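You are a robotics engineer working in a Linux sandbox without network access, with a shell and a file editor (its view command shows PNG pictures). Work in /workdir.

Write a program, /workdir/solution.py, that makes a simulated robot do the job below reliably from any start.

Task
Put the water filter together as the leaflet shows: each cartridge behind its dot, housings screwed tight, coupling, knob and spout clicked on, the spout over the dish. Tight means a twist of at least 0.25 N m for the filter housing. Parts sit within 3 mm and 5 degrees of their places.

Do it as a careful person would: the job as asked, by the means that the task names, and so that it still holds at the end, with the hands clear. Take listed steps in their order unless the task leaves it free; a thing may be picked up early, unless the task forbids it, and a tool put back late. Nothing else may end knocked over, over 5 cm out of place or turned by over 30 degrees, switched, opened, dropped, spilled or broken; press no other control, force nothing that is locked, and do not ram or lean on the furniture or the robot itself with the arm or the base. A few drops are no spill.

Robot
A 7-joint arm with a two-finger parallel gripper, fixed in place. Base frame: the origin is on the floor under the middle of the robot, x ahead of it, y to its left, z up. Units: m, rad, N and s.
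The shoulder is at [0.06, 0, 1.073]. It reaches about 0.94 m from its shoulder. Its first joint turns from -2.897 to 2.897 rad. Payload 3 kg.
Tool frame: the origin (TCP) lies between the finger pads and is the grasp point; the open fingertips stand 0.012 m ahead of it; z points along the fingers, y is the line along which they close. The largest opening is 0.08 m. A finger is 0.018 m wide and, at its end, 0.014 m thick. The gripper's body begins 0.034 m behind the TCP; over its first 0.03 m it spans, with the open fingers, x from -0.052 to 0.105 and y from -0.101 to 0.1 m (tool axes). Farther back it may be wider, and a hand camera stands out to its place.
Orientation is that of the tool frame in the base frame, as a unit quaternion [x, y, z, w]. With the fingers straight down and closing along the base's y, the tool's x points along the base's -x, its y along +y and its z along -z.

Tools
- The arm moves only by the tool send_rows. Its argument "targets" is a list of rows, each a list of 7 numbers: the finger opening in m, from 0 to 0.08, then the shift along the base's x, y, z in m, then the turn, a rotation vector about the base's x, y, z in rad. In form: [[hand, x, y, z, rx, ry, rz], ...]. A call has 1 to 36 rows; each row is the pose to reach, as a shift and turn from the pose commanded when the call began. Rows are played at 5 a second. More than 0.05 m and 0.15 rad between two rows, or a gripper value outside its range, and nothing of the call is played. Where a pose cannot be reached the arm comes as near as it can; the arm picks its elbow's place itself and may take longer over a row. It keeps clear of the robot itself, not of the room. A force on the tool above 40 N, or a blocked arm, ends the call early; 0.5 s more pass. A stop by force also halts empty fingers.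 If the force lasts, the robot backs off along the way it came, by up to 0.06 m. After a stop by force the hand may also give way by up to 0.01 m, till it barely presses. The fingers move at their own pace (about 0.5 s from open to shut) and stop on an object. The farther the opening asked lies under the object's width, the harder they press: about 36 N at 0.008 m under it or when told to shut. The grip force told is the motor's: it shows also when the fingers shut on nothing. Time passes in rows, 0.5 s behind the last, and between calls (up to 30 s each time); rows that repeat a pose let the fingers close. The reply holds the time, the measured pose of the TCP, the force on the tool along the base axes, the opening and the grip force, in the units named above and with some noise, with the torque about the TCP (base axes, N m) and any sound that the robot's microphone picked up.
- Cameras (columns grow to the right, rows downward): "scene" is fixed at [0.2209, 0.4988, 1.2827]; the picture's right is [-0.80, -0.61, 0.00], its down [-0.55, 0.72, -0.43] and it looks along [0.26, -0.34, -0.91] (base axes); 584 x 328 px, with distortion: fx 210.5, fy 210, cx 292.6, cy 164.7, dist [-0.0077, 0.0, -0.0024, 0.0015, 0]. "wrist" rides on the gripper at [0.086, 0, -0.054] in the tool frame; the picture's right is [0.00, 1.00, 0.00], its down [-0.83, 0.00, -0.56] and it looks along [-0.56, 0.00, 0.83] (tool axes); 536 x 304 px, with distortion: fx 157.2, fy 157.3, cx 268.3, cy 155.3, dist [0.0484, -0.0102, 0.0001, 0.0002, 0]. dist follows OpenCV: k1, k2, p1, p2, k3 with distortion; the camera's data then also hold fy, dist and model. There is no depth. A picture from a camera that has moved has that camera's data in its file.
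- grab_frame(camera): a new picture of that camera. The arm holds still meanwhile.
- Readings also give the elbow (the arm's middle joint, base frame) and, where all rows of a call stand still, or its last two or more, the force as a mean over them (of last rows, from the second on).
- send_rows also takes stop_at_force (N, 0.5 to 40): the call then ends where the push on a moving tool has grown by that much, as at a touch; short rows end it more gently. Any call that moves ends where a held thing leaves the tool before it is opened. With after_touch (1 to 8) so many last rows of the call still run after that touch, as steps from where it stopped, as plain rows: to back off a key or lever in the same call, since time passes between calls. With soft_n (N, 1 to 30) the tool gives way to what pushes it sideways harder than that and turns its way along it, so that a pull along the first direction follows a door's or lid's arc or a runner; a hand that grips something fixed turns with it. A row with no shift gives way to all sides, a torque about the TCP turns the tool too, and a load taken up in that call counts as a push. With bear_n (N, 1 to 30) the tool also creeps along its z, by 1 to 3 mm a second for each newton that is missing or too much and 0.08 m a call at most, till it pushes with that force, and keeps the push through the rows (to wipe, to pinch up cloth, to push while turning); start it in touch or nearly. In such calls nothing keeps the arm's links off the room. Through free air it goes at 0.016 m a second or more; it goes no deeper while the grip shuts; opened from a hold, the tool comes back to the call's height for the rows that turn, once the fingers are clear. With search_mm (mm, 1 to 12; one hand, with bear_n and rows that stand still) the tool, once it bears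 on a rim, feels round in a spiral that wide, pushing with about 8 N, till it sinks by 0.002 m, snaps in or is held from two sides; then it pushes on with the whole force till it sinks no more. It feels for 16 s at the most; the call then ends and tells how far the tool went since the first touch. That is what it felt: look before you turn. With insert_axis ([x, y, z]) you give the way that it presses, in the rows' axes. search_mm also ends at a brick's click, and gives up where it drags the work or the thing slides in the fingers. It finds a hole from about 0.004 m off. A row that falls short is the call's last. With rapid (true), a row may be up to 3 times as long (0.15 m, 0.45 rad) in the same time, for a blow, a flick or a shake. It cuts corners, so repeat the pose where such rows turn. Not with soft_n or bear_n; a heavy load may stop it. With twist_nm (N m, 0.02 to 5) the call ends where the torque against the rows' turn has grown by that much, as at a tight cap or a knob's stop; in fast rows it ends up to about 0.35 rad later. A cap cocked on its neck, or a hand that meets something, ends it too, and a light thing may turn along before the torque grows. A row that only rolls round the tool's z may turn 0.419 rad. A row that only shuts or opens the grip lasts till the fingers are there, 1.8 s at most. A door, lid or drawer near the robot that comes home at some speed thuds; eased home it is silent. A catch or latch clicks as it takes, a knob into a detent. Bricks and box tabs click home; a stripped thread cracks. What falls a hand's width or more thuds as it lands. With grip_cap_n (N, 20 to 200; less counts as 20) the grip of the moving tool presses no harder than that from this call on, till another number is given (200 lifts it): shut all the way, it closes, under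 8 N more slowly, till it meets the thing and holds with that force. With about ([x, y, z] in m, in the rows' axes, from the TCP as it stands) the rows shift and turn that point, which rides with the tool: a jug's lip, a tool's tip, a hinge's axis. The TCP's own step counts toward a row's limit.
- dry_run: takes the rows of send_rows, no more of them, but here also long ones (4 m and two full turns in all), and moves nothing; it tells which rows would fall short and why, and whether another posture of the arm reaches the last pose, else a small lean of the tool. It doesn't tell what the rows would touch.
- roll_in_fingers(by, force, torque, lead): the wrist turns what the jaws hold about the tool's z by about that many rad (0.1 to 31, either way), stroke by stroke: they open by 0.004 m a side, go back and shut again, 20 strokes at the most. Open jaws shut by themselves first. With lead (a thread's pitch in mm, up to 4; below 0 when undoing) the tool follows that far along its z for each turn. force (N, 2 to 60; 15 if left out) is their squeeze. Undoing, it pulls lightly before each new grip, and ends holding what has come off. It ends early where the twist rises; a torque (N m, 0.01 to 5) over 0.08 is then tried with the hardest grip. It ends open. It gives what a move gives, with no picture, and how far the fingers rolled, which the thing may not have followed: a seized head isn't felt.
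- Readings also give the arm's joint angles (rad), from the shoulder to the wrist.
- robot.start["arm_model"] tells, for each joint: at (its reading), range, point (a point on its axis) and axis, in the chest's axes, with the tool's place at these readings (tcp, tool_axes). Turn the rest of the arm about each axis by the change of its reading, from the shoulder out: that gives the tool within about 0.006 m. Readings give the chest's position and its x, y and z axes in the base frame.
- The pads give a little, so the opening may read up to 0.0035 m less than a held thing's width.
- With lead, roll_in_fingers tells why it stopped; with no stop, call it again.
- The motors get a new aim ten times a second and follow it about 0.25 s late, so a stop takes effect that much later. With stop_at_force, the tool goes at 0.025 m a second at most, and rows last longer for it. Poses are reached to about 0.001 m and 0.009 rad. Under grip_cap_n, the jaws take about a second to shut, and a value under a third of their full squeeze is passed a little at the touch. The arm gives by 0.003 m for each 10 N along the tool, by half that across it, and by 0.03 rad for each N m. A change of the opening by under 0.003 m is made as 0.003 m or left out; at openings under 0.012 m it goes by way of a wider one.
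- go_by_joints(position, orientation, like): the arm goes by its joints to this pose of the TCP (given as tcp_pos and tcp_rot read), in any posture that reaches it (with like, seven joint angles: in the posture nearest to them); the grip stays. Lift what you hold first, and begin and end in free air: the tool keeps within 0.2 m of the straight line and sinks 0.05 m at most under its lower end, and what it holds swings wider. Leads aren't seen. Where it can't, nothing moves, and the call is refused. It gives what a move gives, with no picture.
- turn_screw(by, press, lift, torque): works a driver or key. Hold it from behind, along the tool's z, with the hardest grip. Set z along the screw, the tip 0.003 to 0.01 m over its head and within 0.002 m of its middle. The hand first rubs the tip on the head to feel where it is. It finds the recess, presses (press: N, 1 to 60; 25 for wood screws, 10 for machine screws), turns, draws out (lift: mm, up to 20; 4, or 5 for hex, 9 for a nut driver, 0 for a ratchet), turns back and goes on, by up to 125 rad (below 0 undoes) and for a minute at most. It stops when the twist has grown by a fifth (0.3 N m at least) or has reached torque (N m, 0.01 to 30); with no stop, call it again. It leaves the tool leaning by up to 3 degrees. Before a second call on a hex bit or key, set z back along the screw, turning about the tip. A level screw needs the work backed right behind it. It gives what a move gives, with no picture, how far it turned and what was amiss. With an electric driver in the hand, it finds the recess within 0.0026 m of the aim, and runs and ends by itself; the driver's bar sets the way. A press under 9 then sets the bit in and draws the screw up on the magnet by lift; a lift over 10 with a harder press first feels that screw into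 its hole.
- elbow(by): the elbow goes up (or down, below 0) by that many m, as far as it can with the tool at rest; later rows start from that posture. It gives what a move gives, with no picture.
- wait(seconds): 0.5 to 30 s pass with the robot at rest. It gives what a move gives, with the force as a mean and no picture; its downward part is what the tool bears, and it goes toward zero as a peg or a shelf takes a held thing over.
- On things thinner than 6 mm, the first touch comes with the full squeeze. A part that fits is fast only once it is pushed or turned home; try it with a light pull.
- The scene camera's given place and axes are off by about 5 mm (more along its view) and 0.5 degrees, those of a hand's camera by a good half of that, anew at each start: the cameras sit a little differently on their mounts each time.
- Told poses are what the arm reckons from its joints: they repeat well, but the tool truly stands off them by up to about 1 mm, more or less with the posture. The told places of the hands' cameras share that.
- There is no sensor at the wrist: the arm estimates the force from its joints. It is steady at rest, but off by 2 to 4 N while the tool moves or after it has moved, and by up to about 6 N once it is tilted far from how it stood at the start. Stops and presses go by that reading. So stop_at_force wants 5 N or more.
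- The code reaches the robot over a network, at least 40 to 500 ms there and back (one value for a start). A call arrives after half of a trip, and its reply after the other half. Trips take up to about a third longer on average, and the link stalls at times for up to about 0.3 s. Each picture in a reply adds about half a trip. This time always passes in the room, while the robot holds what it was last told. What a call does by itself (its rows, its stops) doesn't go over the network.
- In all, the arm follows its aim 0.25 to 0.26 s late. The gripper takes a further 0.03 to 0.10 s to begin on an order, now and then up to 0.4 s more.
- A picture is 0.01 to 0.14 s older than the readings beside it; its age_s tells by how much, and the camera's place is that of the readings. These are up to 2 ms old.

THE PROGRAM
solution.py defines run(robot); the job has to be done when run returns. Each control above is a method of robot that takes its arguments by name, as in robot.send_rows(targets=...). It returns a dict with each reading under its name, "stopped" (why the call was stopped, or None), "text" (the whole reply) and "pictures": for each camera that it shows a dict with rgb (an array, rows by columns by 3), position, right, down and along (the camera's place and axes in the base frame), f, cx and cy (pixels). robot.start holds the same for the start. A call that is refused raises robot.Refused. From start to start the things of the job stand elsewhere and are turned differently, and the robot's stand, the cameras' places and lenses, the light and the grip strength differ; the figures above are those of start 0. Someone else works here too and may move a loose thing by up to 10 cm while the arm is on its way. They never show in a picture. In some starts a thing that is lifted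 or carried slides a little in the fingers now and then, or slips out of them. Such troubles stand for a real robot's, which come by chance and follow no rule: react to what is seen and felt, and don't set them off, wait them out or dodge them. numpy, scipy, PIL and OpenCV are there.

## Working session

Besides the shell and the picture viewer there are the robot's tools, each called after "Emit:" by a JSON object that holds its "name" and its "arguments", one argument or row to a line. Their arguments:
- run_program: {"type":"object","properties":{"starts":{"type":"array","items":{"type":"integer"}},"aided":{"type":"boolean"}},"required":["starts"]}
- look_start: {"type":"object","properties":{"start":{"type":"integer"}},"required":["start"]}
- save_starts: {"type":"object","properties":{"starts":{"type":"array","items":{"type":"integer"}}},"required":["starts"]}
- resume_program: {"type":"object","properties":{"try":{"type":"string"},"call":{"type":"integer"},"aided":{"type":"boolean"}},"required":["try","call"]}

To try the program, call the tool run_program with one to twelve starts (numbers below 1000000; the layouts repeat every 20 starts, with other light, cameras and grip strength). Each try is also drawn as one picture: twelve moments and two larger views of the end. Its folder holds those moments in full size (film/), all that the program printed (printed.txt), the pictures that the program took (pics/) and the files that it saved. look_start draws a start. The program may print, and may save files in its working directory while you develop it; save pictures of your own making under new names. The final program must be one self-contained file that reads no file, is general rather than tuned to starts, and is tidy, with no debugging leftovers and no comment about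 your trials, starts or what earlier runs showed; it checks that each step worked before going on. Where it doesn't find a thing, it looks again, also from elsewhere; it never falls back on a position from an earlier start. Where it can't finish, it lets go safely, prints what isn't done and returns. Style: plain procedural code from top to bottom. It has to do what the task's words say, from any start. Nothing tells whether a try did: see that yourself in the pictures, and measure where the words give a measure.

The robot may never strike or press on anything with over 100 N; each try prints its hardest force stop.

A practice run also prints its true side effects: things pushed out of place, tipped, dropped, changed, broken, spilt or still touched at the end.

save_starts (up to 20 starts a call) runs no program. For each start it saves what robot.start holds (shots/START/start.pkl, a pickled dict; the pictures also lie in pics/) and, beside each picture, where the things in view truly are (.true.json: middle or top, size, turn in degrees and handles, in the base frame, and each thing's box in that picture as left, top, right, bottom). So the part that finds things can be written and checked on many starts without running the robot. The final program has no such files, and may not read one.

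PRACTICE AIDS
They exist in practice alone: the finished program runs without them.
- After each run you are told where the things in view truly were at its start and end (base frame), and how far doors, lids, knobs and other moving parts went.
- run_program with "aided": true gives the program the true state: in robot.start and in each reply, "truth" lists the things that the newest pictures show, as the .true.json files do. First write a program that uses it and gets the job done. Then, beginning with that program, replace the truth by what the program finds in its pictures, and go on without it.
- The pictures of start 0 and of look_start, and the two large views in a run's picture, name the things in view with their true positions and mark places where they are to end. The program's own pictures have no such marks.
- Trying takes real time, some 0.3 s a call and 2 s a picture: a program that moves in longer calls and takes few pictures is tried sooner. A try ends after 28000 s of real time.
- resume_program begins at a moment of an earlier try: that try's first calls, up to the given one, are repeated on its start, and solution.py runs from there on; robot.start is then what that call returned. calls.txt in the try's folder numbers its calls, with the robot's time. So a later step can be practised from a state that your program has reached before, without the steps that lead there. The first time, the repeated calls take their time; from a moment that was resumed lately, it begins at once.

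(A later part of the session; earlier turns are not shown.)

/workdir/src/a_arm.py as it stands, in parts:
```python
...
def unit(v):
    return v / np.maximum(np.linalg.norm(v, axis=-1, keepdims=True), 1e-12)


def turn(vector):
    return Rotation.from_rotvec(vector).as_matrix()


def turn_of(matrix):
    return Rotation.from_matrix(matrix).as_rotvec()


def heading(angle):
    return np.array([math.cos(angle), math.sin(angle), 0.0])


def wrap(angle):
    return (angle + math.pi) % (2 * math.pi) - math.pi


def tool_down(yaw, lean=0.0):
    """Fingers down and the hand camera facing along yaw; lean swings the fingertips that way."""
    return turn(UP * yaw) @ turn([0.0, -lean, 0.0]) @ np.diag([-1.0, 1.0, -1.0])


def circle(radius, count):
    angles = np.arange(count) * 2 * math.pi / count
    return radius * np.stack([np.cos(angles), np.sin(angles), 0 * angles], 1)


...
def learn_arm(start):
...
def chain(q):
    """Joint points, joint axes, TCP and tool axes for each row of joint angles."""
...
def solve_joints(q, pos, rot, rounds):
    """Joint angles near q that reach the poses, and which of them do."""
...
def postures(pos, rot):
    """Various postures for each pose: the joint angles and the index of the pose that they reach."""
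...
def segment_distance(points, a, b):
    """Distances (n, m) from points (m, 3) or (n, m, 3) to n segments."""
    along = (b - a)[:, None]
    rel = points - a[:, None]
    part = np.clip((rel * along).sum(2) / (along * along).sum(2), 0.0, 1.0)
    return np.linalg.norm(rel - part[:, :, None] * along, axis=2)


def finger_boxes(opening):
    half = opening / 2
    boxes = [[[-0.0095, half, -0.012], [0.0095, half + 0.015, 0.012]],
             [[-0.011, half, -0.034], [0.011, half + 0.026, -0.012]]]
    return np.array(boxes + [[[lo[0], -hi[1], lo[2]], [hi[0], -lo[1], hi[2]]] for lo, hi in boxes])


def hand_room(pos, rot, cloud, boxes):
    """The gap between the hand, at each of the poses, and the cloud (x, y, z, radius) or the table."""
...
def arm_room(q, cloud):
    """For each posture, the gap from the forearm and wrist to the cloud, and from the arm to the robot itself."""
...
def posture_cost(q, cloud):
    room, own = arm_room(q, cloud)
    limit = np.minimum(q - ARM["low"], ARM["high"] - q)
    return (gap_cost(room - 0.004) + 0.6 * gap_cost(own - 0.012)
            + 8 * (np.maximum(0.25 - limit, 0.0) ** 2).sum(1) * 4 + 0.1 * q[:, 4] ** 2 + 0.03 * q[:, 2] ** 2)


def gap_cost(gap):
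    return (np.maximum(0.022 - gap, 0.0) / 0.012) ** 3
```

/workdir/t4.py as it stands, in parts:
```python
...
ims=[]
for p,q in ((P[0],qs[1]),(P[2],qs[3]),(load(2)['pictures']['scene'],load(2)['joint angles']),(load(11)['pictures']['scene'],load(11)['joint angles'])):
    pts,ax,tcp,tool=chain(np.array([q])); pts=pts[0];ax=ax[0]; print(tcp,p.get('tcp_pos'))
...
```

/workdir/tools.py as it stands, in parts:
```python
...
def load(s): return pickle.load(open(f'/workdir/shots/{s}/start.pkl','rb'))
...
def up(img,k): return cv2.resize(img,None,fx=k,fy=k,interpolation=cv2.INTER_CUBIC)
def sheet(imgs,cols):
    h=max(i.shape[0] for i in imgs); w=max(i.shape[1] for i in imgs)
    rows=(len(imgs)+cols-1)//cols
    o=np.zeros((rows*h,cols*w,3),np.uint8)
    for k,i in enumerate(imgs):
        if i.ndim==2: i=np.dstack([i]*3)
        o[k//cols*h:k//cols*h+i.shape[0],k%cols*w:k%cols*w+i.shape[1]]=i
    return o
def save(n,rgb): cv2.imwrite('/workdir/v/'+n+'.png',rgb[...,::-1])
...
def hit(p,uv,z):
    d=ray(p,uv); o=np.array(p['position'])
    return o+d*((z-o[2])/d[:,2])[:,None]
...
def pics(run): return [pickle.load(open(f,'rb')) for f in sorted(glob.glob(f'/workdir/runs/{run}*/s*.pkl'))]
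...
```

```bash
cd /workdir; cat > src/b_shapes.py <<'EOF'


# ---------------------------------------------------------------- what the things look like (mm, from the middle of the foot)
# A tube is (x, y, foot, top, outer radius, inner radius, edges that show); the letters stand for the outer top rim,
# the inner top rim, the rim of the foot and the sides. A wire is (points, radius); a box is (low, high corner).

def arc(x, z, radius, first, last):
    return [[x + radius * math.cos(a), 0.0, z + radius * math.sin(a)] for a in np.radians(np.linspace(first, last, 7))]


def line(a, b, count):
    return np.linspace(a, b, count).tolist()


NECKS = [np.array([0.0, y, 30.0]) * MM for y in (80, 0, -80)]
NIPPLE = np.array([0.5, 128.8, 30.0]) * MM
STEM = np.array([-21.7, -141.4, 30.0]) * MM
SOCKET = np.array([25.2, -141.3, 30.0]) * MM
SEAT = np.array([-77.8, -141.3, 6.0]) * MM
DOTS = [circle(7.0, 16)[:, [2, 0, 1]] + [-45.0, y, 15.0] for y in (80, 0, -80)]
SPOUT_LINE = (line([0, 0, 42], [0, 0, 138], 20)[:-1] + arc(-26, 138, 26, 0, 90)
              + line([-26, 0, 164], [-85, 0, 164], 13)[1:-1] + arc(-85, 146, 18, 90, 180)
              + line([-103, 0, 146], [-103, 0, 126], 5)[1:])
CARTRIDGE = {"tubes": [(0, 0, 0, 6, 18, 0, "b"), (0, 0, 6, 83, 17.4, 0, "s"), (0, 0, 83, 90, 18, 0, "tb"),
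                       (0, 0, 90, 102, 6.8, 0, "ts")]}
SHAPES = {
    "base": {"tubes": [(0, y, 30, 47, 21.9, 19, "tibs") for y in (80, 0, -80)]
             + [(0, y, 29.8, 30, 4.6, 0, "t") for y in (80, 0, -80)]
             + [(25.2, -141.3, 30, 46.5, 12.9, 8, "ti"), (-21.7, -141.4, 30, 43, 4.5, 0, ""),
                (0.5, 128.8, 30, 43, 4, 0, ""), (-77.8, -141.3, 6, 12, 32, 29, "")],
             "boxes": [([-44.5, -174, 0], [44.5, 144, 29.5]), ([-110, -173, 0], [-45, -109, 6])],
             "wires": [(np.vstack([dot, dot[:1]]), 0.0) for dot in DOTS]},
    "dish": {"tubes": [(0, 0, 0, 18, 28, 25, "tbs"), (0, 0, 3, 14, 25, 20, "i"), (0, 0, 0, 3, 25, 0, "")]},
    "grille": {"tubes": [(0, 0, 1, 7, 23.5, 0, "tb")]},
    "knob": {"tubes": [(0, 0, 0, 21.3, 15.3, 0, "tbs")]},
    "coupling": {"tubes": [(0, 0, 0, 22, 10, 0, "bs"), (0, 0, 26.5, 28, 7.5, 3, "ti"), (0, 0, 22, 26.5, 6, 0, "")]},
    "seal": {"wires": [(np.vstack([circle(25.0, 48), [[25.0, 0, 0]]]) + [0, 0, 2], 2.2)]},
    "sediment": CARTRIDGE, "carbon": CARTRIDGE, "ceramic": CARTRIDGE,
    "cap": {"tubes": [(0, 0, 0, 17.8, 13.9, 0, "tbs")]},
    "housing": {"tubes": [(0, 0, 109, 130, 17.5, 0, "tbs")], "glass": [(0, 0, 0, 109, 26.4, 0, "bs")]},
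    "spout": {"tubes": [(0, 0, 14, 33, 11.5, 0, "s")], "wires": [(np.array(SPOUT_LINE), 6.0)]},
}


def make_thing(kind, pos, rot=None):
    return {"kind": kind, "pos": np.array(pos, float), "rot": np.eye(3) if rot is None else rot}


def place_in(thing, local):
    return thing["pos"] + local @ thing["rot"].T


def yaw_of(thing):
    return math.atan2(thing["rot"][1, 0], thing["rot"][0, 0])


def cloud_of(thing):
    """Balls (x, y, z, radius) that cover the thing's surface."""
    shape = SHAPES[thing["kind"]]
    balls = []
    for x, y, foot, top, radius, _, _ in shape.get("tubes", []) + shape.get("glass", []):
        for z in np.linspace(top, foot, 1 + int((top - foot) // 14)):
            rim = circle(radius, max(4, int(radius * 0.7))) + [x, y, z]
            balls.append(np.c_[rim, np.zeros(len(rim))])
    for points, radius in shape.get("wires", []):
        if radius:
            balls.append(np.c_[points, np.full(len(points), radius)])
    for low, high in shape.get("boxes", []):
        x, y = np.meshgrid(*[np.linspace(low[i], high[i], 2 + int((high[i] - low[i]) // 16)) for i in (0, 1)])
        balls.append(np.c_[x.ravel(), y.ravel(), np.full(x.size, high[2]), np.zeros(x.size)])
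    balls = np.vstack(balls) * MM
    return np.c_[place_in(thing, balls[:, :3]), balls[:, 3]]


def outline(thing, eye):
    """Points on the edges that the thing shows from eye, and the directions in which those edges run."""
    shape = SHAPES[thing["kind"]]
    eye = (eye - thing["pos"]) @ thing["rot"] / MM
    points, ways = [], []
    for x, y, foot, top, outer, inner, edges in shape.get("tubes", []) + shape.get("glass", []):
        for letter, radius, z in (("t", outer, top), ("i", inner, top), ("b", outer, foot)):
            if letter in edges:
                ring = circle(1.0, int(10 + 1.7 * radius))
                points.append(ring * radius + [x, y, z])
                ways.append(np.cross(UP, ring))
        if "s" in edges:
            bearing = math.atan2(eye[1] - y, eye[0] - x)
            spread = math.acos(min(1.0, outer / math.hypot(eye[0] - x, eye[1] - y)))
            heights = np.linspace(foot + 1.5, top - 1.5, 3 + int((top - foot) // 4))
            for angle in (bearing + spread, bearing - spread):
                points.append(heading(angle) * outer + [x, y, 0] + np.outer(heights, UP))
                ways.append(np.tile(UP, (len(heights), 1)))
    for path, radius in shape.get("wires", []):
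        middle, way = (path[1:] + path[:-1]) / 2, unit(path[1:] - path[:-1])
        side = unit(np.cross(way, middle - eye))
        for sign in (1, -1) if radius else (0,):
            points.append(middle + sign * radius * side)
            ways.append(way)
    return place_in(thing, np.vstack(points) * MM), np.vstack(ways) @ thing["rot"].T


def through_boxes(start, way, boxes):
    """Whether the rays from start to start + way pass through any of the boxes."""
    way = np.where(np.abs(way) < 1e-9, 1e-9, way)
    a, b = (boxes[:, None, 0] - start) / way, (boxes[:, None, 1] - start) / way
    return (np.maximum(np.minimum(a, b).max(2), 0.0) < np.minimum(np.maximum(a, b).min(2), 1.0)).any(0)


def covered(points, eye, thing, margin):
    """Which points the thing, grown by margin (mm), hides from eye."""
    shape = SHAPES[thing["kind"]]
    start = (points - thing["pos"]) @ thing["rot"] / MM
    way = (eye - points) @ thing["rot"] / MM
    hidden = np.zeros(len(points), bool)
    rise = np.where(np.abs(way[:, 2]) < 1e-6, 1e-6, way[:, 2])
    flat = way[:, :2]
    for x, y, foot, top, outer, inner, _ in shape.get("tubes", []):
        ends = np.sort(np.stack([foot - margin - start[:, 2], top + margin - start[:, 2]]) / rise, 0).clip(0.0, 1.0)
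        rel = start[:, :2] - [x, y]
        closest = np.clip(-(rel * flat).sum(1) / np.maximum((flat * flat).sum(1), 1e-9), ends[0], ends[1])
        radii = np.linalg.norm(rel + np.stack([closest, ends[0], ends[1]])[:, :, None] * flat, axis=2)
        if top - foot + 2 * margin > 0:
            hidden |= (ends[1] > ends[0]) & (radii[0] < outer + margin) & (radii.max(0) > inner - margin * (inner > 0))
    if "boxes" in shape:
        hidden |= through_boxes(start, way, np.array(shape["boxes"], float))
    if margin > 0:
        for path, radius in shape.get("wires", []):
            if radius:
                hidden |= segment_distance(path[None], start, start + way).min(1) < radius + margin + 0.5
    return hidden
EOF
cat > src/c_vision.py <<'EOF'


# ---------------------------------------------------------------- pictures

CAMERA = {"error": np.zeros(6)}
WORLD = {}


def learn_camera(start):
    """Where the hand camera is said to sit on the tool."""
    picture = start["pictures"]["wrist"]
    tool = Rotation.from_quat(start["tcp_rot"]).as_matrix()
    CAMERA["at"] = (picture["position"] - np.array(start["tcp_pos"])) @ tool
    CAMERA["axes"] = tool.T @ np.array([picture["right"], picture["down"], picture["along"]]).T
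    CAMERA["error"] = np.zeros(6)


def make_view(picture, opening):
    told = Rotation.from_matrix(np.array([picture["right"], picture["down"], picture["along"]]).T).as_matrix()
    tool = told @ CAMERA["axes"].T
    image = cv2.GaussianBlur(picture["rgb"].astype(np.float32), (0, 0), 0.7)
    view = {"image": image, "told": told, "told at": np.array(picture["position"]), "opening": opening,
            "tool": tool, "tcp": picture["position"] - tool @ CAMERA["at"],
            "focal": np.array([picture["f"], picture.get("fy", picture["f"])]),
            "middle": np.array([picture["cx"], picture["cy"]]), "dist": np.array(picture.get("dist", np.zeros(5))),
            "slopes": [cv2.Sobel(image, cv2.CV_32F, *way, ksize=3, scale=0.125) for way in ((1, 0), (0, 1))]}
    return aim_view(view)


def aim_view(view):
    view["eye"] = view["told at"] + view["told"] @ CAMERA["error"][:3]
    view["axes"] = view["told"] @ turn(CAMERA["error"][3:])
    return view


def project(view, points):
    """Pixels of the points; far outside the picture for those that aren't in front of the camera."""
    local = (points - view["eye"]) @ view["axes"]
    depth = np.maximum(local[..., 2], 1e-6)
    x, y = np.clip(local[..., 0] / depth, -1.9, 1.9), np.clip(local[..., 1] / depth, -1.3, 1.3)
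    k1, k2, p1, p2, k3 = view["dist"]
    r2 = x * x + y * y
    gain = 1 + r2 * (k1 + r2 * (k2 + r2 * k3))
    bent = np.stack([x * gain + 2 * p1 * x * y + p2 * (r2 + 2 * x * x), y * gain + p1 * (r2 + 2 * y * y) + 2 * p2 * x * y], -1)
    return np.where(((np.abs(x) < 1.9) & (np.abs(y) < 1.3) & (depth > 0.02))[..., None],
                    bent * view["focal"] + view["middle"], -1000.0)


def in_picture(view, pixels, border=3):
    height, width = view["image"].shape[:2]
    return ((pixels > border) & (pixels < [width - 1 - border, height - 1 - border])).all(-1)


def sample(image, pixels):
    flat = pixels.reshape(-1, 2).astype(np.float32)
    padded = np.resize(flat, (-(-len(flat) // 512), 512, 2))
    values = cv2.remap(image, padded, None, cv2.INTER_LINEAR, borderMode=cv2.BORDER_REPLICATE)
    return values.reshape(-1, *image.shape[2:])[:len(flat)].reshape(pixels.shape[:-1] + image.shape[2:])


def behind_fingers(view, points):
    """Which points the fingers hide; they are grown by the uncertainty of the camera's place."""
    half = view["opening"] / 2
    boxes = np.array([[[-0.012, half - 0.002, -0.014], [0.012, half + 0.017, 0.014]],
                      [[-0.013, half + 0.002, -0.024], [0.013, half + 0.025, -0.008]],
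                      [[-0.014, half - 0.002, -0.04], [0.014, half + 0.03, -0.022]],
                      [[-0.034, -0.11, -0.1], [0.034, 0.11, -0.032]]])
    mirrored = boxes[:3] * [1, -1, 1]
    mirrored[:, :, 1] = mirrored[:, ::-1, 1]
    start = (points - view["tcp"]) @ view["tool"]
    return through_boxes(start, (view["eye"] - points) @ view["tool"], np.vstack([boxes, mirrored]))


def seen_edges(view, thing, others):
    """The thing's edge points that show in the view, their pixels and the edges' normals in the picture."""
    points, ways = outline(thing, view["eye"])
    pixels = project(view, points)
    show = in_picture(view, pixels) & ~covered(points, view["eye"], thing, -0.3) & ~behind_fingers(view, points)
    for other in others:
        if show.any():
            show[show] = ~covered(points[show], view["eye"], other, 1.0)
    points, pixels = points[show], pixels[show]
    run = unit(project(view, points + 1e-4 * ways[show]) - pixels)
    return points, pixels, np.stack([-run[:, 1], run[:, 0]], 1)


def edge_strength(view, pixels, normals):
    """Contrast across the edges at these pixels, from 0 to 1."""
    across = sum(sample(view["slopes"][i], pixels) * normals[..., i:i + 1] for i in (0, 1))
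    along = sum(sample(view["slopes"][i], pixels) * normals[..., 1 - i:2 - i] * (1 - 2 * i) for i in (0, 1))
    level = sample(view["image"], pixels).mean(-1) + 25
    contrast = np.maximum(np.linalg.norm(across, axis=-1) - np.linalg.norm(along, axis=-1), 0.0) / level
    return contrast / (contrast + 0.06)


def nearest_edges(view, pixels, normals, reach):
    """How far along its normal each pixel lies from an edge in the picture, and that edge's weight."""
    steps = np.arange(-reach - 0.25, reach + 0.3, 0.25)
    spots = pixels[:, None] + steps[:, None] * normals[:, None]
    across = sum(sample(view["slopes"][i], spots) * normals[:, None, i:i + 1] for i in (0, 1))
    slope = cv2.GaussianBlur(np.linalg.norm(across, axis=2), (5, 1), 1.0, borderType=cv2.BORDER_REPLICATE)
    peaks = (slope[:, 1:-1] >= slope[:, :-2]) & (slope[:, 1:-1] > slope[:, 2:])
    merit = slope[:, 1:-1] * peaks * np.exp(-(steps[1:-1] / reach) ** 2)
    best, rows = merit.argmax(1) + 1, np.arange(len(pixels))
    before, peak, after = slope[rows, best - 1], slope[rows, best], slope[rows, best + 1]
    offset = steps[best] + 0.125 * np.clip((before - after) / np.minimum(before - 2 * peak + after, -1e-6), -1, 1)
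    contrast = peak / (sample(view["image"], pixels).mean(-1) + 25)
    return offset, (merit.max(1) > 0) * np.clip((contrast - 0.02) / 0.1, 0.0, 1.0)


def pixel_rates(view, points, pixels, normals):
    """Pixels along the normals for each metre that the points move along x, y and z."""
    return np.stack([((project(view, points + 1e-4 * way) - pixels) * normals).sum(1) / 1e-4 for way in np.eye(3)], 1)


def fit_thing(views, thing, others, freedom, pivot=None, reaches=(3.0, 2.0, 1.5, 1.25), calibrate=False):
    """Move the thing till its edges lie on those in the views.

    Each column of freedom is a shift and a turn about pivot that is as likely as the others. With calibrate,
    the camera's place on the hand is fitted too. Returns the thing and the share of its edges that were found."""
    thing = dict(thing)
    pivot = np.zeros(3) if pivot is None else (pivot - thing["pos"]) @ thing["rot"]
    count = freedom.shape[1]
    spread = np.array([0.005, 0.005, 0.005, 0.01, 0.01, 0.01]) * calibrate
    gone = np.r_[np.zeros(count), calibrate * CAMERA["error"] / np.maximum(spread, 1e-9)]
    share = 0.0
    for reach in reaches:
        rates, offsets, weights = [], [], []
        centre = place_in(thing, pivot)
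        for view in views:
            points, pixels, normals = seen_edges(aim_view(view), thing, others)
            if len(points) < 8:
                continue
            rate = pixel_rates(view, points, pixels, normals)
            own = np.hstack([rate, np.cross(points - centre, rate)]) @ freedom
            camera = -np.hstack([rate @ view["told"], np.cross(points - view["eye"], rate) @ view["told"]]) * spread
            offset, weight = nearest_edges(view, pixels, normals, reach)
            rates.append(np.hstack([own, camera]))
            offsets.append(offset)
            weights.append(weight)
        if not rates:
            return thing, 0.0
        rates, offsets, weights = np.vstack(rates), np.concatenate(offsets), np.concatenate(weights)
        step = np.zeros(count + 6)
        for _ in range(5):
            trust = weights / (1 + ((offsets - rates @ step) / (0.35 * reach)) ** 2) ** 1.5
            step = np.linalg.solve(rates.T @ (rates * trust[:, None]) + np.eye(count + 6), rates.T @ (trust * offsets) - gone)
        gone += step
        twist = freedom @ step[:count]
        thing["rot"] = turn(twist[3:]) @ thing["rot"]
        thing["pos"] = centre + twist[:3] - thing["rot"] @ pivot
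        CAMERA["error"] = CAMERA["error"] + step[count:] * spread
        share = float(((np.abs(offsets - rates @ step) < 0.7) & (weights > 0.1)).mean())
    return thing, share


def shift_scores(views, thing, others, shifts):
    """The mean edge contrast of the thing's outline for each small shift of it."""
    total, count = np.zeros(len(shifts)), 0
    for view in views:
        points, pixels, normals = seen_edges(view, thing, others)
        if len(points) >= 8:
            every = slice(None, None, 1 + len(points) // 150)
            moved = project(view, points[every] + shifts[:, None])
            total += (edge_strength(view, moved, normals[every]) * in_picture(view, moved)).sum(1)
            count += len(points[every])
    return total / max(count, 1)


def square(reach, step):
    line_ = np.arange(-round(reach / step), round(reach / step) + 1) * step
    x, y = np.meshgrid(line_, line_)
    return np.c_[x.ravel(), y.ravel(), np.zeros(x.size)]


STANDING = np.diag([0.01, 0.01, 0, 0, 0, 0])[:, :2]
TURNING = np.diag([0.01, 0.01, 0, 0, 0, 0.05])[:, [0, 1, 5]]


def locate(views, thing, others, reach=0.008):
    """Find a standing thing that is within reach of where it is thought to be."""
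    shifts = square(reach, reach / 10)
    shifts = shifts[shift_scores(views, thing, others, shifts).argmax()]
    freedom = TURNING if thing["kind"] in ("base", "spout") else STANDING
    return fit_thing(views, dict(thing, pos=thing["pos"] + shifts), others, freedom)
EOF
cat > dv.py <<'EOF'
from tools import *
import tools
for f in ('a_arm','b_shapes','c_vision'): exec(open(f'/workdir/src/{f}.py').read())
def overlay(view,things,k=3,g=1.3,pad=12,rgb=None,full=False):
    im=gain(up(view['image'] if rgb is None else rgb,k),g); allp=[]
    for t in things:
        pts,px,nn=seen_edges(aim_view(view),t,[o for o in things if o is not t]); allp.append(px)
        for u in px: cv2.circle(im,(int(round((u[0]+.5)*k-.5)),int(round((u[1]+.5)*k-.5))),0 if k<3 else 1,(0,255,0),-1)
    uv=np.vstack(allp)
    if len(uv) and not full:
        lo=np.maximum((uv.min(0)-pad)*k,0).astype(int); hi=((uv.max(0)+pad)*k).astype(int); im=im[lo[1]:hi[1],lo[0]:hi[0]]
    return np.ascontiguousarray(im[::-1,::-1])
EOF
cat > t6.py <<'EOF'
from dv import *
import time
s=load(0); learn_camera(s); print(CAMERA)
P=pics('004'); Q=pics('003'); W=pics('005')
V=[make_view(p,0.08) for p in P[6:13]+P[16:19]+Q[3:7]]
b=make_thing('base',[0.4953,0.1593,0.72],turn(UP*np.radians(4)))
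t=time.time(); b,sh=fit_thing(V,b,[],TURNING,reaches=(6,5,4,3,2,2,1.5,1.25),calibrate=True); print(time.time()-t,b['pos'],np.degrees(yaw_of(b)),sh,CAMERA['error'][:3]*1e3,np.degrees(CAMERA['error'][3:]))
for v in V:
    c,sh=locate([v],b,[]); print((c['pos']-b['pos']).round(4)*1e3,round(np.degrees(yaw_of(c)),2),round(sh,2))
V=[make_view(p,0.08) for p in W[6:13]]
sp=make_thing('spout',np.array([.392,-.120,.724])+turn(UP*np.radians(-4.8))@[0.118,-0.06,0],turn(UP*np.radians(-4.8))@turn([0,-0.05,0]))
sp,sh=fit_thing(V,sp,[],np.diag([.01,.01,.005,.05,.05,.1]),reaches=(5,4,3,2,1.5,1.25)); print(sp['pos'],Rotation.from_matrix(sp['rot']).as_euler('ZYX',degrees=True),sh)
save('a',sheet([overlay(V[i],[sp],3) for i in (0,1,5,6)],4))
EOF
rm v/a.png; python3 t6.py
```

```text
{'error': array([0., 0., 0., 0., 0., 0.]), 'at': array([ 0.08649403,  0.00080597, -0.05307159]), 'axes': array([[ 4.99199002e-04, -8.28920343e-01, -5.59343278e-01],
       [ 1.00000080e+00,  6.20343159e-04, -1.56721687e-04],
       [ 5.99001602e-04, -5.59343159e-01,  8.28921687e-01]])}
0.5478136539459229 [0.49460269 0.15966471 0.72      ] 3.9417626114735436 0.6651468174357104 [-1.10472707 -1.79465323  5.70206698] [-0.29033528  0.29205169  0.09248724]
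[-0.  -0.1  0. ] 3.95 0.67
[-0.1  0.2  0. ] 3.95 0.69
[-0.1  0.4  0. ] 4.01 0.76
[0.2 0.1 0. ] 4.01 0.73
[0.2 0.  0. ] 4.05 0.66
[-0.2 -0.6  0. ] 3.89 0.7
[-0.3 -0.3  0. ] 3.99 0.69
[-0.7 -0.6  0. ] 3.93 0.69
[-1.1 -0.5  0. ] 4.02 0.67
[-0.8 -0.   0. ] 3.95 0.63
[-0.8 -0.2  0. ] 3.95 0.65
[-0.1 -0.1  0. ] 3.89 0.7
[-0.  -0.1  0. ] 3.93 0.71
[0.1 0.2 0. ] 3.95 0.71
[ 0.50598222 -0.18907267  0.7257595 ] [-4.60491715 -4.72260497 -0.44476369] 0.659942363112392
```

View /workdir/v/a.png

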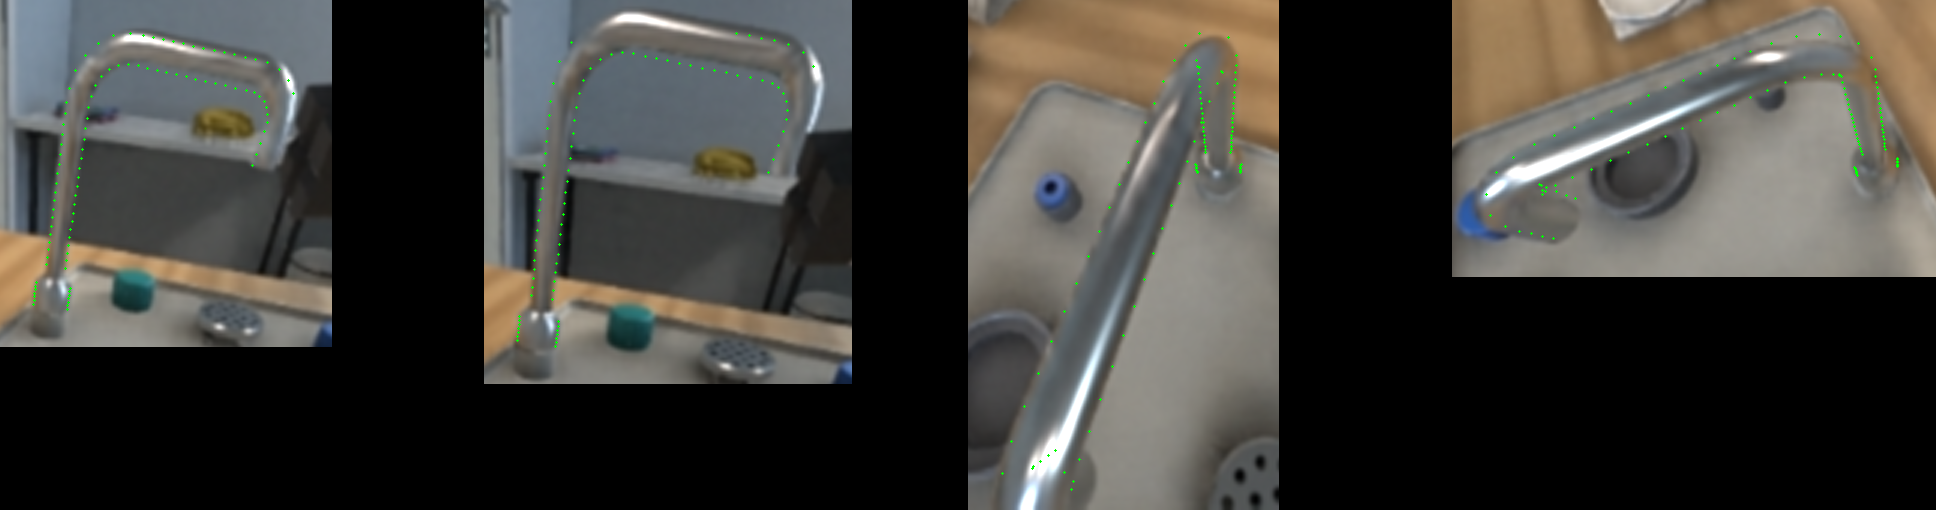

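```bash
cd /workdir; python3 - <<'EOF'
s=open('src/c_vision.py').read()
s=s.replace('''    tool = Rotation.from_quat(start["tcp_rot"]).as_matrix()
    CAMERA["at"] = (picture["position"] - np.array(start["tcp_pos"])) @ tool
    CAMERA["axes"] = tool.T @ np.array([picture["right"], picture["down"], picture["along"]]).T
''','''    CAMERA["at"] = (picture["position"] - ARM["tcp"]) @ ARM["tool"]
    CAMERA["axes"] = ARM["tool"].T @ np.array([picture["right"], picture["down"], picture["along"]]).T
''')
open('src/c_vision.py','w').write(s)
EOF
cat > src/d_move.py <<'EOF'


# ---------------------------------------------------------------- moving

HAND = {}
OVER_ALL = TABLE + 0.195


class Trouble(Exception):
    """A step didn't go as it should."""


def note(reply):
    HAND.update(pos=np.array(reply["tcp_pos"]), rot=Rotation.from_quat(reply["tcp_rot"]).as_matrix(),
                q=np.array(reply["joint angles"]), width=reply["width"], force=np.array(reply["wrist_force"]),
                torque=np.array(reply["torque"]), text=reply["text"], stopped=reply["stopped"])
    return reply["stopped"]


def play(robot, steps, **options):
    """Send rows of shift and turn with the present opening; returns why the call was stopped, if it was."""
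    return note(robot.send_rows(targets=[[HAND["opening"], *map(float, step)] for step in steps], **options))


def glide(robot, shift, spin=(0, 0, 0), pace=0.03, rest=1, **options):
    """Go straight by shift and spin, at pace (m for each row)."""
    step = np.r_[shift, spin]
    count = int(min(36 - rest, max(1, math.ceil(max(np.linalg.norm(shift) / pace, np.linalg.norm(spin) / 0.13)))))
    return play(robot, [step * min(1.0, (i + 1) / count) for i in range(count + rest)], **options)


def move(robot, pos, rot=None, **options):
    spin = np.zeros(3) if rot is None else turn_of(rot @ HAND["rot"].T)
    return glide(robot, pos - HAND["pos"], spin, **options)


def set_fingers(robot, opening, **options):
    HAND["opening"] = float(np.clip(opening, 0.0, 0.08))
    return play(robot, np.zeros((3, 6)), **options)


def look(robot):
    return make_view(robot.grab_frame(camera="wrist")["pictures"]["wrist"], HAND["width"])


def others_than(*names):
    return [thing for name, thing in WORLD.items() if name not in names]


def cloud_without(*names):
    return np.vstack([cloud_of(thing) for thing in others_than(*names)] + [np.zeros((0, 4))])


def load_box(held):
    """The box, in the tool's axes, round a held thing."""
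    if held is None:
        return np.zeros((0, 2, 3))
    balls = cloud_of(held)
    return np.array([[(balls[:, :3] - balls[:, 3:]).min(0), (balls[:, :3] + balls[:, 3:]).max(0)]])


def hand_cost(pos, rot, cloud, opening, load):
    near = cloud[np.linalg.norm(cloud[:, :2] - pos[:, :2].mean(0), axis=1) < 0.2 + np.ptp(pos[:, :2], axis=0).max()]
    return (gap_cost(hand_room(pos, rot, near, HAND_BOXES))
            + gap_cost(hand_room(pos, rot, near, np.vstack([finger_boxes(opening), load])) + 0.013))


def plan_visit(goals, rots, dislike, rise, opening, cloud, held=None):
    """Choose among goal poses, and the way to it: down from above, in from the side and down by rise."""
    load = load_box(held)
    top = OVER_ALL + max([0.012] + list(load[:, 1, 2]))
    hovers = goals + rise * UP
    cost = dislike + np.maximum(hand_cost(goals, rots, cloud, opening, load[:0]), hand_cost(hovers, rots, cloud, opening, load[:0]))
    chosen = np.argsort(cost)[:30]
    q, index = postures(goals[chosen], rots[chosen])
    if not len(q):
        raise Trouble("the place is out of reach")
    index = chosen[index]
    total = cost[index] + posture_cost(q, cloud)
    keep = []
    for i in np.argsort(total):
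        if len(keep) < 24 and all(index[i] != index[k] or np.abs(q[i] - q[k]).max() > 0.3 for k in keep):
            keep.append(i)
    q, index, total = q[keep], index[keep], total[keep]
    best = None
    for offset in np.vstack([np.zeros((1, 3))] + [circle(radius, 8) for radius in (0.035, 0.08, 0.13)]):
        extra = 8 * np.linalg.norm(offset) + 0.2 * offset.any()
        live = np.flatnonzero(total + extra < (best["cost"] if best else np.inf))
        if not len(live):
            break
        poses, back = np.unique(index[live], return_inverse=True)
        sides = hovers[poses] + offset
        tops = np.c_[sides[:, :2], np.maximum(sides[:, 2], top)]
        legs = [np.linspace(goals[poses], hovers[poses], 2 + int(rise / 0.04))[1:],
                np.linspace(hovers[poses], sides, 1 + math.ceil(np.linalg.norm(offset) / 0.025))[1:],
                np.linspace(sides, tops, 8)[1:]]
        joints, worst, along = q[live], np.zeros(len(live)), np.zeros(len(poses))
        for leg, stations in enumerate(legs):
            for station in stations:
                joints, good = solve_joints(joints, station[back], rots[poses][back], 4)
                worst = np.maximum(worst, posture_cost(joints, cloud) + 100 * ~good)
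                if leg:
                    along = np.maximum(along, hand_cost(station, rots[poses], cloud, opening, load))
        sums = total[live] + worst + along[back] + extra
        k = sums.argmin()
        if best is None or sums[k] < best["cost"]:
            i = index[live[k]]
            best = {"cost": sums[k], "choice": i, "goal": goals[i], "rot": rots[i], "hover": hovers[i], "offset": offset,
                    "top": tops[back[k]], "joints": joints[k], "final": q[live[k]]}
    return best


def swing_cost(first, last, cloud, held):
    """How near to anything the arm comes when its joints go straight from one posture to the other."""
    q = np.linspace(first, last, 24)
    _, _, tcp, tool = chain(q)
    room, own = arm_room(q, cloud)
    hand = hand_room(tcp, tool, cloud, np.vstack([HAND_BOXES, finger_boxes(0.08), load_box(held)]))
    sag = min(tcp[0, 2], tcp[-1, 2]) - tcp[:, 2].min()
    stray = segment_distance(tcp[None], tcp[:1], tcp[-1:] + 1e-6).max()
    return (gap_cost(np.minimum(room, hand) - 0.008).max() + gap_cost(own).max()
            + 20 * (sag > 0.04) + 20 * (stray > 0.17) + 10 * max(0.0, 0.7 + tool[:, 2, 2].max()))


def swing(robot, pos, rot, joints):
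    quat = Rotation.from_matrix(rot).as_quat()
    return note(robot.go_by_joints(position=pos.tolist(), orientation=quat.tolist(), like=joints.tolist()))


def travel(robot, pos, rot, joints, cloud, held=None):
    """Go through the free air above the things, by way of a point farther from them if need be."""
    routes = [(swing_cost(HAND["q"], joints, cloud, held), None)]
    if routes[0][0] > 0.5:
        between = (HAND["q"] + joints) / 2
        _, _, tcp, tool = chain(between[None])
        bearing = math.atan2(*(tcp[0] - ARM["point"][0])[[1, 0]])
        level = tool_down(math.atan2(-tool[0, 0, 1], tool[0, 1, 1]))
        height = max(pos[2], HAND["pos"][2])
        vias = np.array([ARM["point"][0] * [1, 1, 0] + radius * heading(bearing + aside) + (height + lift) * UP
                         for radius in (0.3, 0.38, 0.46) for lift in (0.02, 0.08, 0.16) for aside in (0, -0.3, 0.3)])
        q, good = solve_joints(np.tile(between, (len(vias), 1)), vias, np.tile(level, (len(vias), 1, 1)), 20)
        for via, posture in zip(vias[good], q[good]):
            cost = max(swing_cost(HAND["q"], posture, cloud, held), swing_cost(posture, joints, cloud, held))
            routes.append((cost + 0.3 + 0.1 * np.abs(posture - between).sum(), (via, level, posture)))
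    cost, via = min(routes, key=lambda route: route[0])
    debug("travel", round(cost, 2), via is not None)
    return (via is not None and swing(robot, *via)) or swing(robot, pos, rot, joints)


def arrive(robot, plan, cloud, held=None):
    stopped = travel(robot, plan["top"], plan["rot"], plan["joints"], cloud, held)
    if not stopped and plan["offset"].any():
        stopped = move(robot, plan["hover"] + plan["offset"], plan["rot"], pace=0.02, rest=0)
    return stopped or move(robot, plan["hover"], plan["rot"], pace=0.02, rest=2)


def depart(robot, plan):
    lift = np.array([*HAND["pos"][:2], max(plan["hover"][2], HAND["pos"][2])])
    stopped = move(robot, lift, pace=0.01, rest=0)
    if not stopped and plan["offset"].any():
        stopped = move(robot, lift + plan["offset"], pace=0.02, rest=0)
    return stopped or move(robot, np.array([*HAND["pos"][:2], max(plan["top"][2], HAND["pos"][2])]), rest=0)
EOF
cat > src/z_dev.py <<'EOF'


import pickle, time
DEV = {"n": 0, "truth": None, "t0": time.time()}
def fmt(x):
    if isinstance(x, np.ndarray): return str(np.round(x, 4).tolist())
    if isinstance(x, (float, np.floating)): return "%.4g" % x
    return str(x)
def debug(*a): print("   ", *[fmt(x) for x in a])
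KNOWN = ("clock", "tcp_", "wrist_force", "torque", "width", "gripper_force", "joint", "elbow", "chest")
class Spy:
    def __init__(s, robot): s.r = robot; s.start = robot.start; s.Refused = robot.Refused; s.calls = 0; DEV["truth"] = robot.start.get("truth")
    def __getattr__(s, name):
        def call(**kw):
            r = getattr(s.r, name)(**kw); s.calls += 1
            if r.get("truth"): DEV["truth"] = r["truth"]
            if name == "grab_frame":
                p = dict(r["pictures"][kw["camera"]]); p["rgb"] = cv2.imencode(".png", p["rgb"])[1]
                pickle.dump(dict(p=p, width=HAND.get("width"), world=WORLD, err=CAMERA["error"], held=HAND.get("held"), truth=r.get("truth"), at=CAMERA["at"], axes=CAMERA["axes"]), open("p%04d.pkl" % s.calls, "wb"))
                print("#%d look" % s.calls)
            elif "tcp_pos" in r:
                extra = " | ".join(l for l in r["text"].split("\n") if not l.startswith(KNOWN))
                print("#%d %s %s t%.0f p%s F%s T%s w%s q%s %s" % (s.calls, name[:5], {k: v for k, v in kw.items() if k not in ("targets", "position", "orientation", "like")} or "", r["clock"], r["tcp_pos"], r["wrist_force"], r["torque"], r["width"], np.round(r["joint angles"], 1).tolist() if name != "send_rows" else "", extra))
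            return r
        return call
NAMES = {"water filter base": "base", "housing seal": "seal", "sediment cartridge": "sediment", "carbon cartridge": "carbon", "ceramic cartridge": "ceramic", "cartridge cap": "cap", "drip dish": "dish", "drip grille": "grille", "filter housing": "housing", "inlet coupling": "coupling"}
def world_from_truth(T):
    n = {}
    for t in T:
        k = NAMES.get(t["name"])
        if not k: continue
        pos = np.array([*t["centre"][:2], t["foot_top_z"][0]]); rot = np.eye(3)
        if k == "base":
            rot = turn(UP * math.radians(t["yaw"] + 90)); pos = pos + rot @ [0.0325, 0.015, 0]
        if k == "dish":
            R = turn(UP * math.radians(t["yaw"]))
            WORLD["knob"] = make_thing("knob", pos + R @ [0.0785, -0.135, 0])
            WORLD["spout"] = make_thing("spout", pos + R @ [0.119, -0.06, 0.001], R @ turn([0, -0.055, 0]))
        if k in ("seal", "cap", "housing"):
            n[k] = n.get(k, 0) + 1; WORLD["%s %d" % (k, n[k])] = make_thing(k, pos)
        else: WORLD[k] = make_thing(k, pos, rot)
EOF
cat > exp1.py <<'EOF'

GRIP = {"dish": (20, 56), "grille": (14, 48), "knob": (17, 31), "coupling": (17, 20), "seal": (12, 54), "cap": (15, 28),
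        "sediment": (80, 36), "carbon": (80, 36), "ceramic": (80, 36), "housing": (124, 35)}
YAWS = np.arange(24) * math.pi / 12
def pick(robot, name, yaws=YAWS, close=0.0, touch=False):
    print("== pick", name)
    thing = WORLD[name]; h, w = np.array(GRIP[thing["kind"]]) * MM; op = min(0.08, w + 0.018)
    cloud = cloud_without(name)
    rots = np.array([tool_down(y) for y in yaws]); goals = np.tile(thing["pos"] + h * UP, (len(rots), 1))
    rise = max(0.03, cloud_of(thing)[:, 2].max() + 0.022 - goals[0, 2])
    plan = plan_visit(goals, rots, np.zeros(len(rots)), rise, op, cloud)
    debug("plan", plan["cost"], np.degrees(yaws[plan["choice"]]), plan["offset"], plan["final"], plan["joints"])
    HAND["opening"] = op; set_fingers(robot, op)
    arrive(robot, plan, cloud); debug("q", HAND["q"])
    v = look(robot); t, sh = locate([v], thing, others_than(name)); debug("found", (t["pos"] - thing["pos"]) * 1e3, sh)
    move(robot, t["pos"] + (h + 0.01) * UP, plan["rot"], pace=0.01, rest=1)
    move(robot, t["pos"] + h * UP, plan["rot"], pace=0.004, rest=2, stop_at_force=8)
    set_fingers(robot, close)
    v = look(robot)
    held = make_thing(thing["kind"], (t["pos"] - HAND["pos"]) @ HAND["rot"], HAND["rot"].T); HAND["held"] = held
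    del WORLD[name]
    depart(robot, dict(plan, top=plan["top"] + UP * (h - 0.012)))
    return held
def bring(robot, held, local, above):
    base = WORLD["base"]; target = place_in(base, local); cloud = cloud_without()
    rots = np.array([tool_down(y + yaw_of(base)) for y in YAWS]); goals = target - rots @ held["pos"]
    plan = plan_visit(goals, rots, 0.3 * wrap(YAWS) ** 2, above, HAND["width"] + 0.008, cloud, held)
    debug("plan", plan["cost"], np.degrees(YAWS[plan["choice"]]), plan["offset"], plan["final"], plan["joints"])
    arrive(robot, plan, cloud, held)
    for i in range(2):
        v = look(robot)
        t = make_thing(held["kind"], v["tcp"] + v["tool"] @ held["pos"], v["tool"] @ held["rot"])
        b, sh = locate([v], base, others_than("base") + [t], 0.004); debug("base", (b["pos"] - base["pos"]) * 1e3, np.degrees(yaw_of(b)), sh); WORLD["base"] = base = b
        t2, sh = fit_thing([v], t, others_than(), STANDING); debug("held", (t2["pos"] - t["pos"]) @ v["tool"] * 1e3, sh)
        d = (place_in(base, local) - t2["pos"]); debug("miss", d * 1e3)
        glide(robot, d * [1, 1, 0], rest=2)
    return plan, d[2]
def drop(robot, name, held, local, plan):
    look(robot)
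    set_fingers(robot, HAND["width"] + 0.012); HAND["held"] = None
    WORLD[name] = make_thing(held["kind"], place_in(WORLD["base"], local))
    glide(robot, UP * 0.02, pace=0.01); v = look(robot)
    t, sh = fit_thing([v], WORLD[name], others_than(name), np.eye(6)[:, :3] * 0.01); debug("placed", (t["pos"] - WORLD[name]["pos"]) * 1e3, sh)
    depart(robot, plan)
def fitin(robot, name, local, above, push=0, **kw):
    held = pick(robot, name, **kw); print("== place", name)
    plan, dz = bring(robot, held, local, above); z0 = HAND["pos"][2] + dz; debug("expect z", z0)
    glide(robot, UP * (dz - 0.003), pace=0.003, rest=2, stop_at_force=6); debug("left", (HAND["pos"][2] - z0) * 1e3)
    if push:
        for i in range(3):
            play(robot, np.zeros((8, 6)), bear_n=push * (i + 1) / 3); debug("left", (HAND["pos"][2] - z0) * 1e3)
        for i in range(3):
            glide(robot, UP * 0.003, rest=2); debug("left", (HAND["pos"][2] - z0) * 1e3)
    drop(robot, name, held, local, plan)
def run(robot):
    robot = Spy(robot); learn_arm(robot.start); learn_camera(robot.start); note(robot.start); HAND["opening"] = 0.08
    world_from_truth(robot.start["truth"])
    CAMERA["error"] = np.r_[np.array([-1.1, -1.8, 5.7]) * MM, np.radians([-0.29, 0.29, 0.09])]
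    fitin(robot, "dish", SEAT, 0.012)
    fitin(robot, "knob", STEM, 0.018, 28)
    fitin(robot, "coupling", NIPPLE, 0.018, 28)
    fitin(robot, "grille", SEAT + UP * 0.014, 0.01)
    fitin(robot, "seal 2", NECKS[1], 0.022, yaws=np.radians([-2.0]), close=0.05)
    fitin(robot, "carbon", NECKS[1], 0.022)
    fitin(robot, "cap 2", NECKS[1] + UP * 0.09, 0.018, 15)
EOF
cat src/[a-d]_*.py src/z_dev.py exp1.py > solution.py
```

```text
(no output)
```

Emit:
{"name": "run_program", "arguments": {
  "starts": [0],
  "aided": true
}}

```text
start 0: the program ran to its end; ended at 330 s after 189 calls; force stops 2, the hardest at 56 N; side effects: none; picture: runs/006_start0/film.png
truly, at the start (base frame, m): water filter base middle [0.464, 0.142, 0.744], turned -86.0 degrees; housing seal middle [0.297, 0.552, 0.734], turned -2.0 degrees; sediment cartridge middle [0.371, 0.384, 0.775], turned -2.0 degrees; cartridge cap middle [0.318, -0.104, 0.733], turned -5.0 degrees; housing seal middle [0.294, 0.467, 0.734], turned -2.0 degrees; carbon cartridge middle [0.376, 0.544, 0.775], turned -2.0 degrees; cartridge cap middle [0.312, -0.174, 0.733], turned -5.0 degrees; housing seal middle [0.291, 0.382, 0.734], turned -2.0 degrees; ceramic cartridge middle [0.374, 0.464, 0.775], turned -2.0 degrees; cartridge cap middle [0.306, -0.243, 0.733], turned -5.0 degrees; drip dish middle [0.392, -0.12, 0.733], turned -5.0 degrees; drip grille middle [0.382, -0.24, 0.736], turned -5.0 degrees; filter housing middle [0.457, 0.546, 0.79], turned -2.0 degrees; filter housing middle [0.453, 0.461, 0.79], turned -2.0 degrees; filter housing middle [0.45, 0.376, 0.79], turned -2.0 degrees; inlet coupling middle [0.471, -0.112, 0.738], turned -5.0 degrees
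truly, at the end (base frame, m): water filter base middle [0.465, 0.142, 0.744], turned -87.0 degrees; housing seal middle [0.297, 0.552, 0.734], turned -2.0 degrees; sediment cartridge middle [0.371, 0.384, 0.775], turned -2.0 degrees; cartridge cap middle [0.317, -0.104, 0.733], turned -5.0 degrees; housing seal middle [0.293, 0.468, 0.734], turned -3.0 degrees; carbon cartridge middle [0.52, 0.08, 0.805], turned -5.0 degrees; cartridge cap middle [0.311, -0.173, 0.733], turned -5.0 degrees; housing seal middle [0.291, 0.382, 0.734], turned -2.0 degrees; ceramic cartridge middle [0.374, 0.464, 0.775], turned -2.0 degrees; cartridge cap middle [0.305, -0.242, 0.733], turned -5.0 degrees; drip dish middle [0.427, 0.011, 0.737], turned 45.0 degrees; drip grille middle [0.427, 0.011, 0.746], turned -105.0 degrees; filter housing middle [0.457, 0.546, 0.79], turned -2.0 degrees; filter housing middle [0.453, 0.461, 0.79], turned -2.0 degrees; filter housing middle [0.45, 0.376, 0.79], turned -2.0 degrees; inlet coupling middle [0.489, 0.286, 0.764], turned 88.0 degrees
 [-1.2126, -0.4033, 0.0042] 0.07692
    miss [-2.2129, 0.5408, -17.4003]
#174 send_  t304 p[0.5128, 0.0788, 0.9402] F[-1.2, 1.1, -3.4] T[0.01, -0.17, -0.01] w0.035 q mean force: [-1.2, 1.11, -3.54] | stops so far: 2, the hardest at 56 N
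#175 look
    base [-0.0967, -0.0183, 0.0] 3.675 0.7
    held [-0.4166, -0.1588, 0.0014] 0.1231
    miss [-0.027, 0.1626, -17.3009]
#176 send_  t306 p[0.5128, 0.0788, 0.9402] F[-1.2, 1.1, -3.4] T[-0.01, -0.17, -0.02] w0.035 q mean force: [-1.15, 1.06, -3.44] | stops so far: 2, the hardest at 56 N
    expect z 0.9229
#177 send_ {'stop_at_force': 6} t309 p[0.5126, 0.0794, 0.9201] F[-0.9, 1.7, -1.0] T[-0.09, -0.11, -0.01] w0.0349 q mean force: [-0.89, 1.67, -1.32] | stops so far: 2, the hardest at 56 N
    left -2.799
#178 send_ {'bear_n': 5.0} t311 p[0.5123, 0.0792, 0.8999] F[-1.1, -0.2, -2.8] T[0.02, -0.06, 0.05] w0.0349 q mean force: [-1.16, 0.68, -2.36] | stops so far: 2, the hardest at 56 N
    left -23
#179 send_ {'bear_n': 10.0} t314 p[0.5126, 0.0793, 0.8612] F[-1.1, 0.9, -3.2] T[0.0, -0.14, -0.04] w0.0349 q mean force: [-1.11, 1.15, -2.72] | stops so far: 2, the hardest at 56 N
    left -61.7
#180 send_ {'bear_n': 15.0} t316 p[0.5139, 0.0793, 0.8386] F[-5.8, 0.2, 14.7] T[0.12, -0.09, -0.01] w0.0348 q mean force: [-3.63, 0.65, 6.97] | stops so far: 2, the hardest at 56 N
    left -84.3
#181 send_  t318 p[0.5139, 0.0794, 0.8386] F[-2.1, 2.1, 4.2] T[-0.05, -0.27, 0.0] w0.0348 q mean force: [-2.33, 1.99, 4.51] | stops so far: 2, the hardest at 56 N
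    left -84.3
#182 send_  t319 p[0.5127, 0.0788, 0.8379] F[-0.4, -1.5, -1.7] T[0.2, 0.0, -0.1] w0.0348 q mean force: [-1.08, 0.05, -0.81] | stops so far: 2, the hardest at 56 N
    left -85
#183 send_  t321 p[0.5128, 0.0788, 0.841] F[-1.4, 0.0, -2.6] T[0.07, -0.2, -0.03] w0.0348 q mean force: [-1.53, 0.04, -2.56] | stops so far: 2, the hardest at 56 N
    left -81.9
#184 look
#185 send_  t323 p[0.5129, 0.0788, 0.8411] F[-1.5, 0.0, -2.0] T[0.09, -0.23, -0.03] w0.0467 q mean force: [-1.48, -0.02, -2.24] | stops so far: 2, the hardest at 56 N
#186 send_  t325 p[0.513, 0.079, 0.8607] F[-1.9, 1.1, -3.0] T[-0.04, -0.18, -0.03] w0.0467 q stops so far: 2, the hardest at 56 N
#187 look
    placed [0.1863, 0.8443, -0.128] 0.2553
#188 send_  t328 p[0.5128, 0.0792, 0.9409] F[-1.1, 0.4, -2.3] T[0.08, -0.15, -0.02] w0.0467 q stops so far: 2, the hardest at 56 N
#189 send_  t330 p[0.5126, 0.0792, 0.9981] F[-1.5, 1.4, -1.8] T[-0.08, -0.14, -0.01] w0.0467 q stops so far: 2, the hardest at 56 N
```

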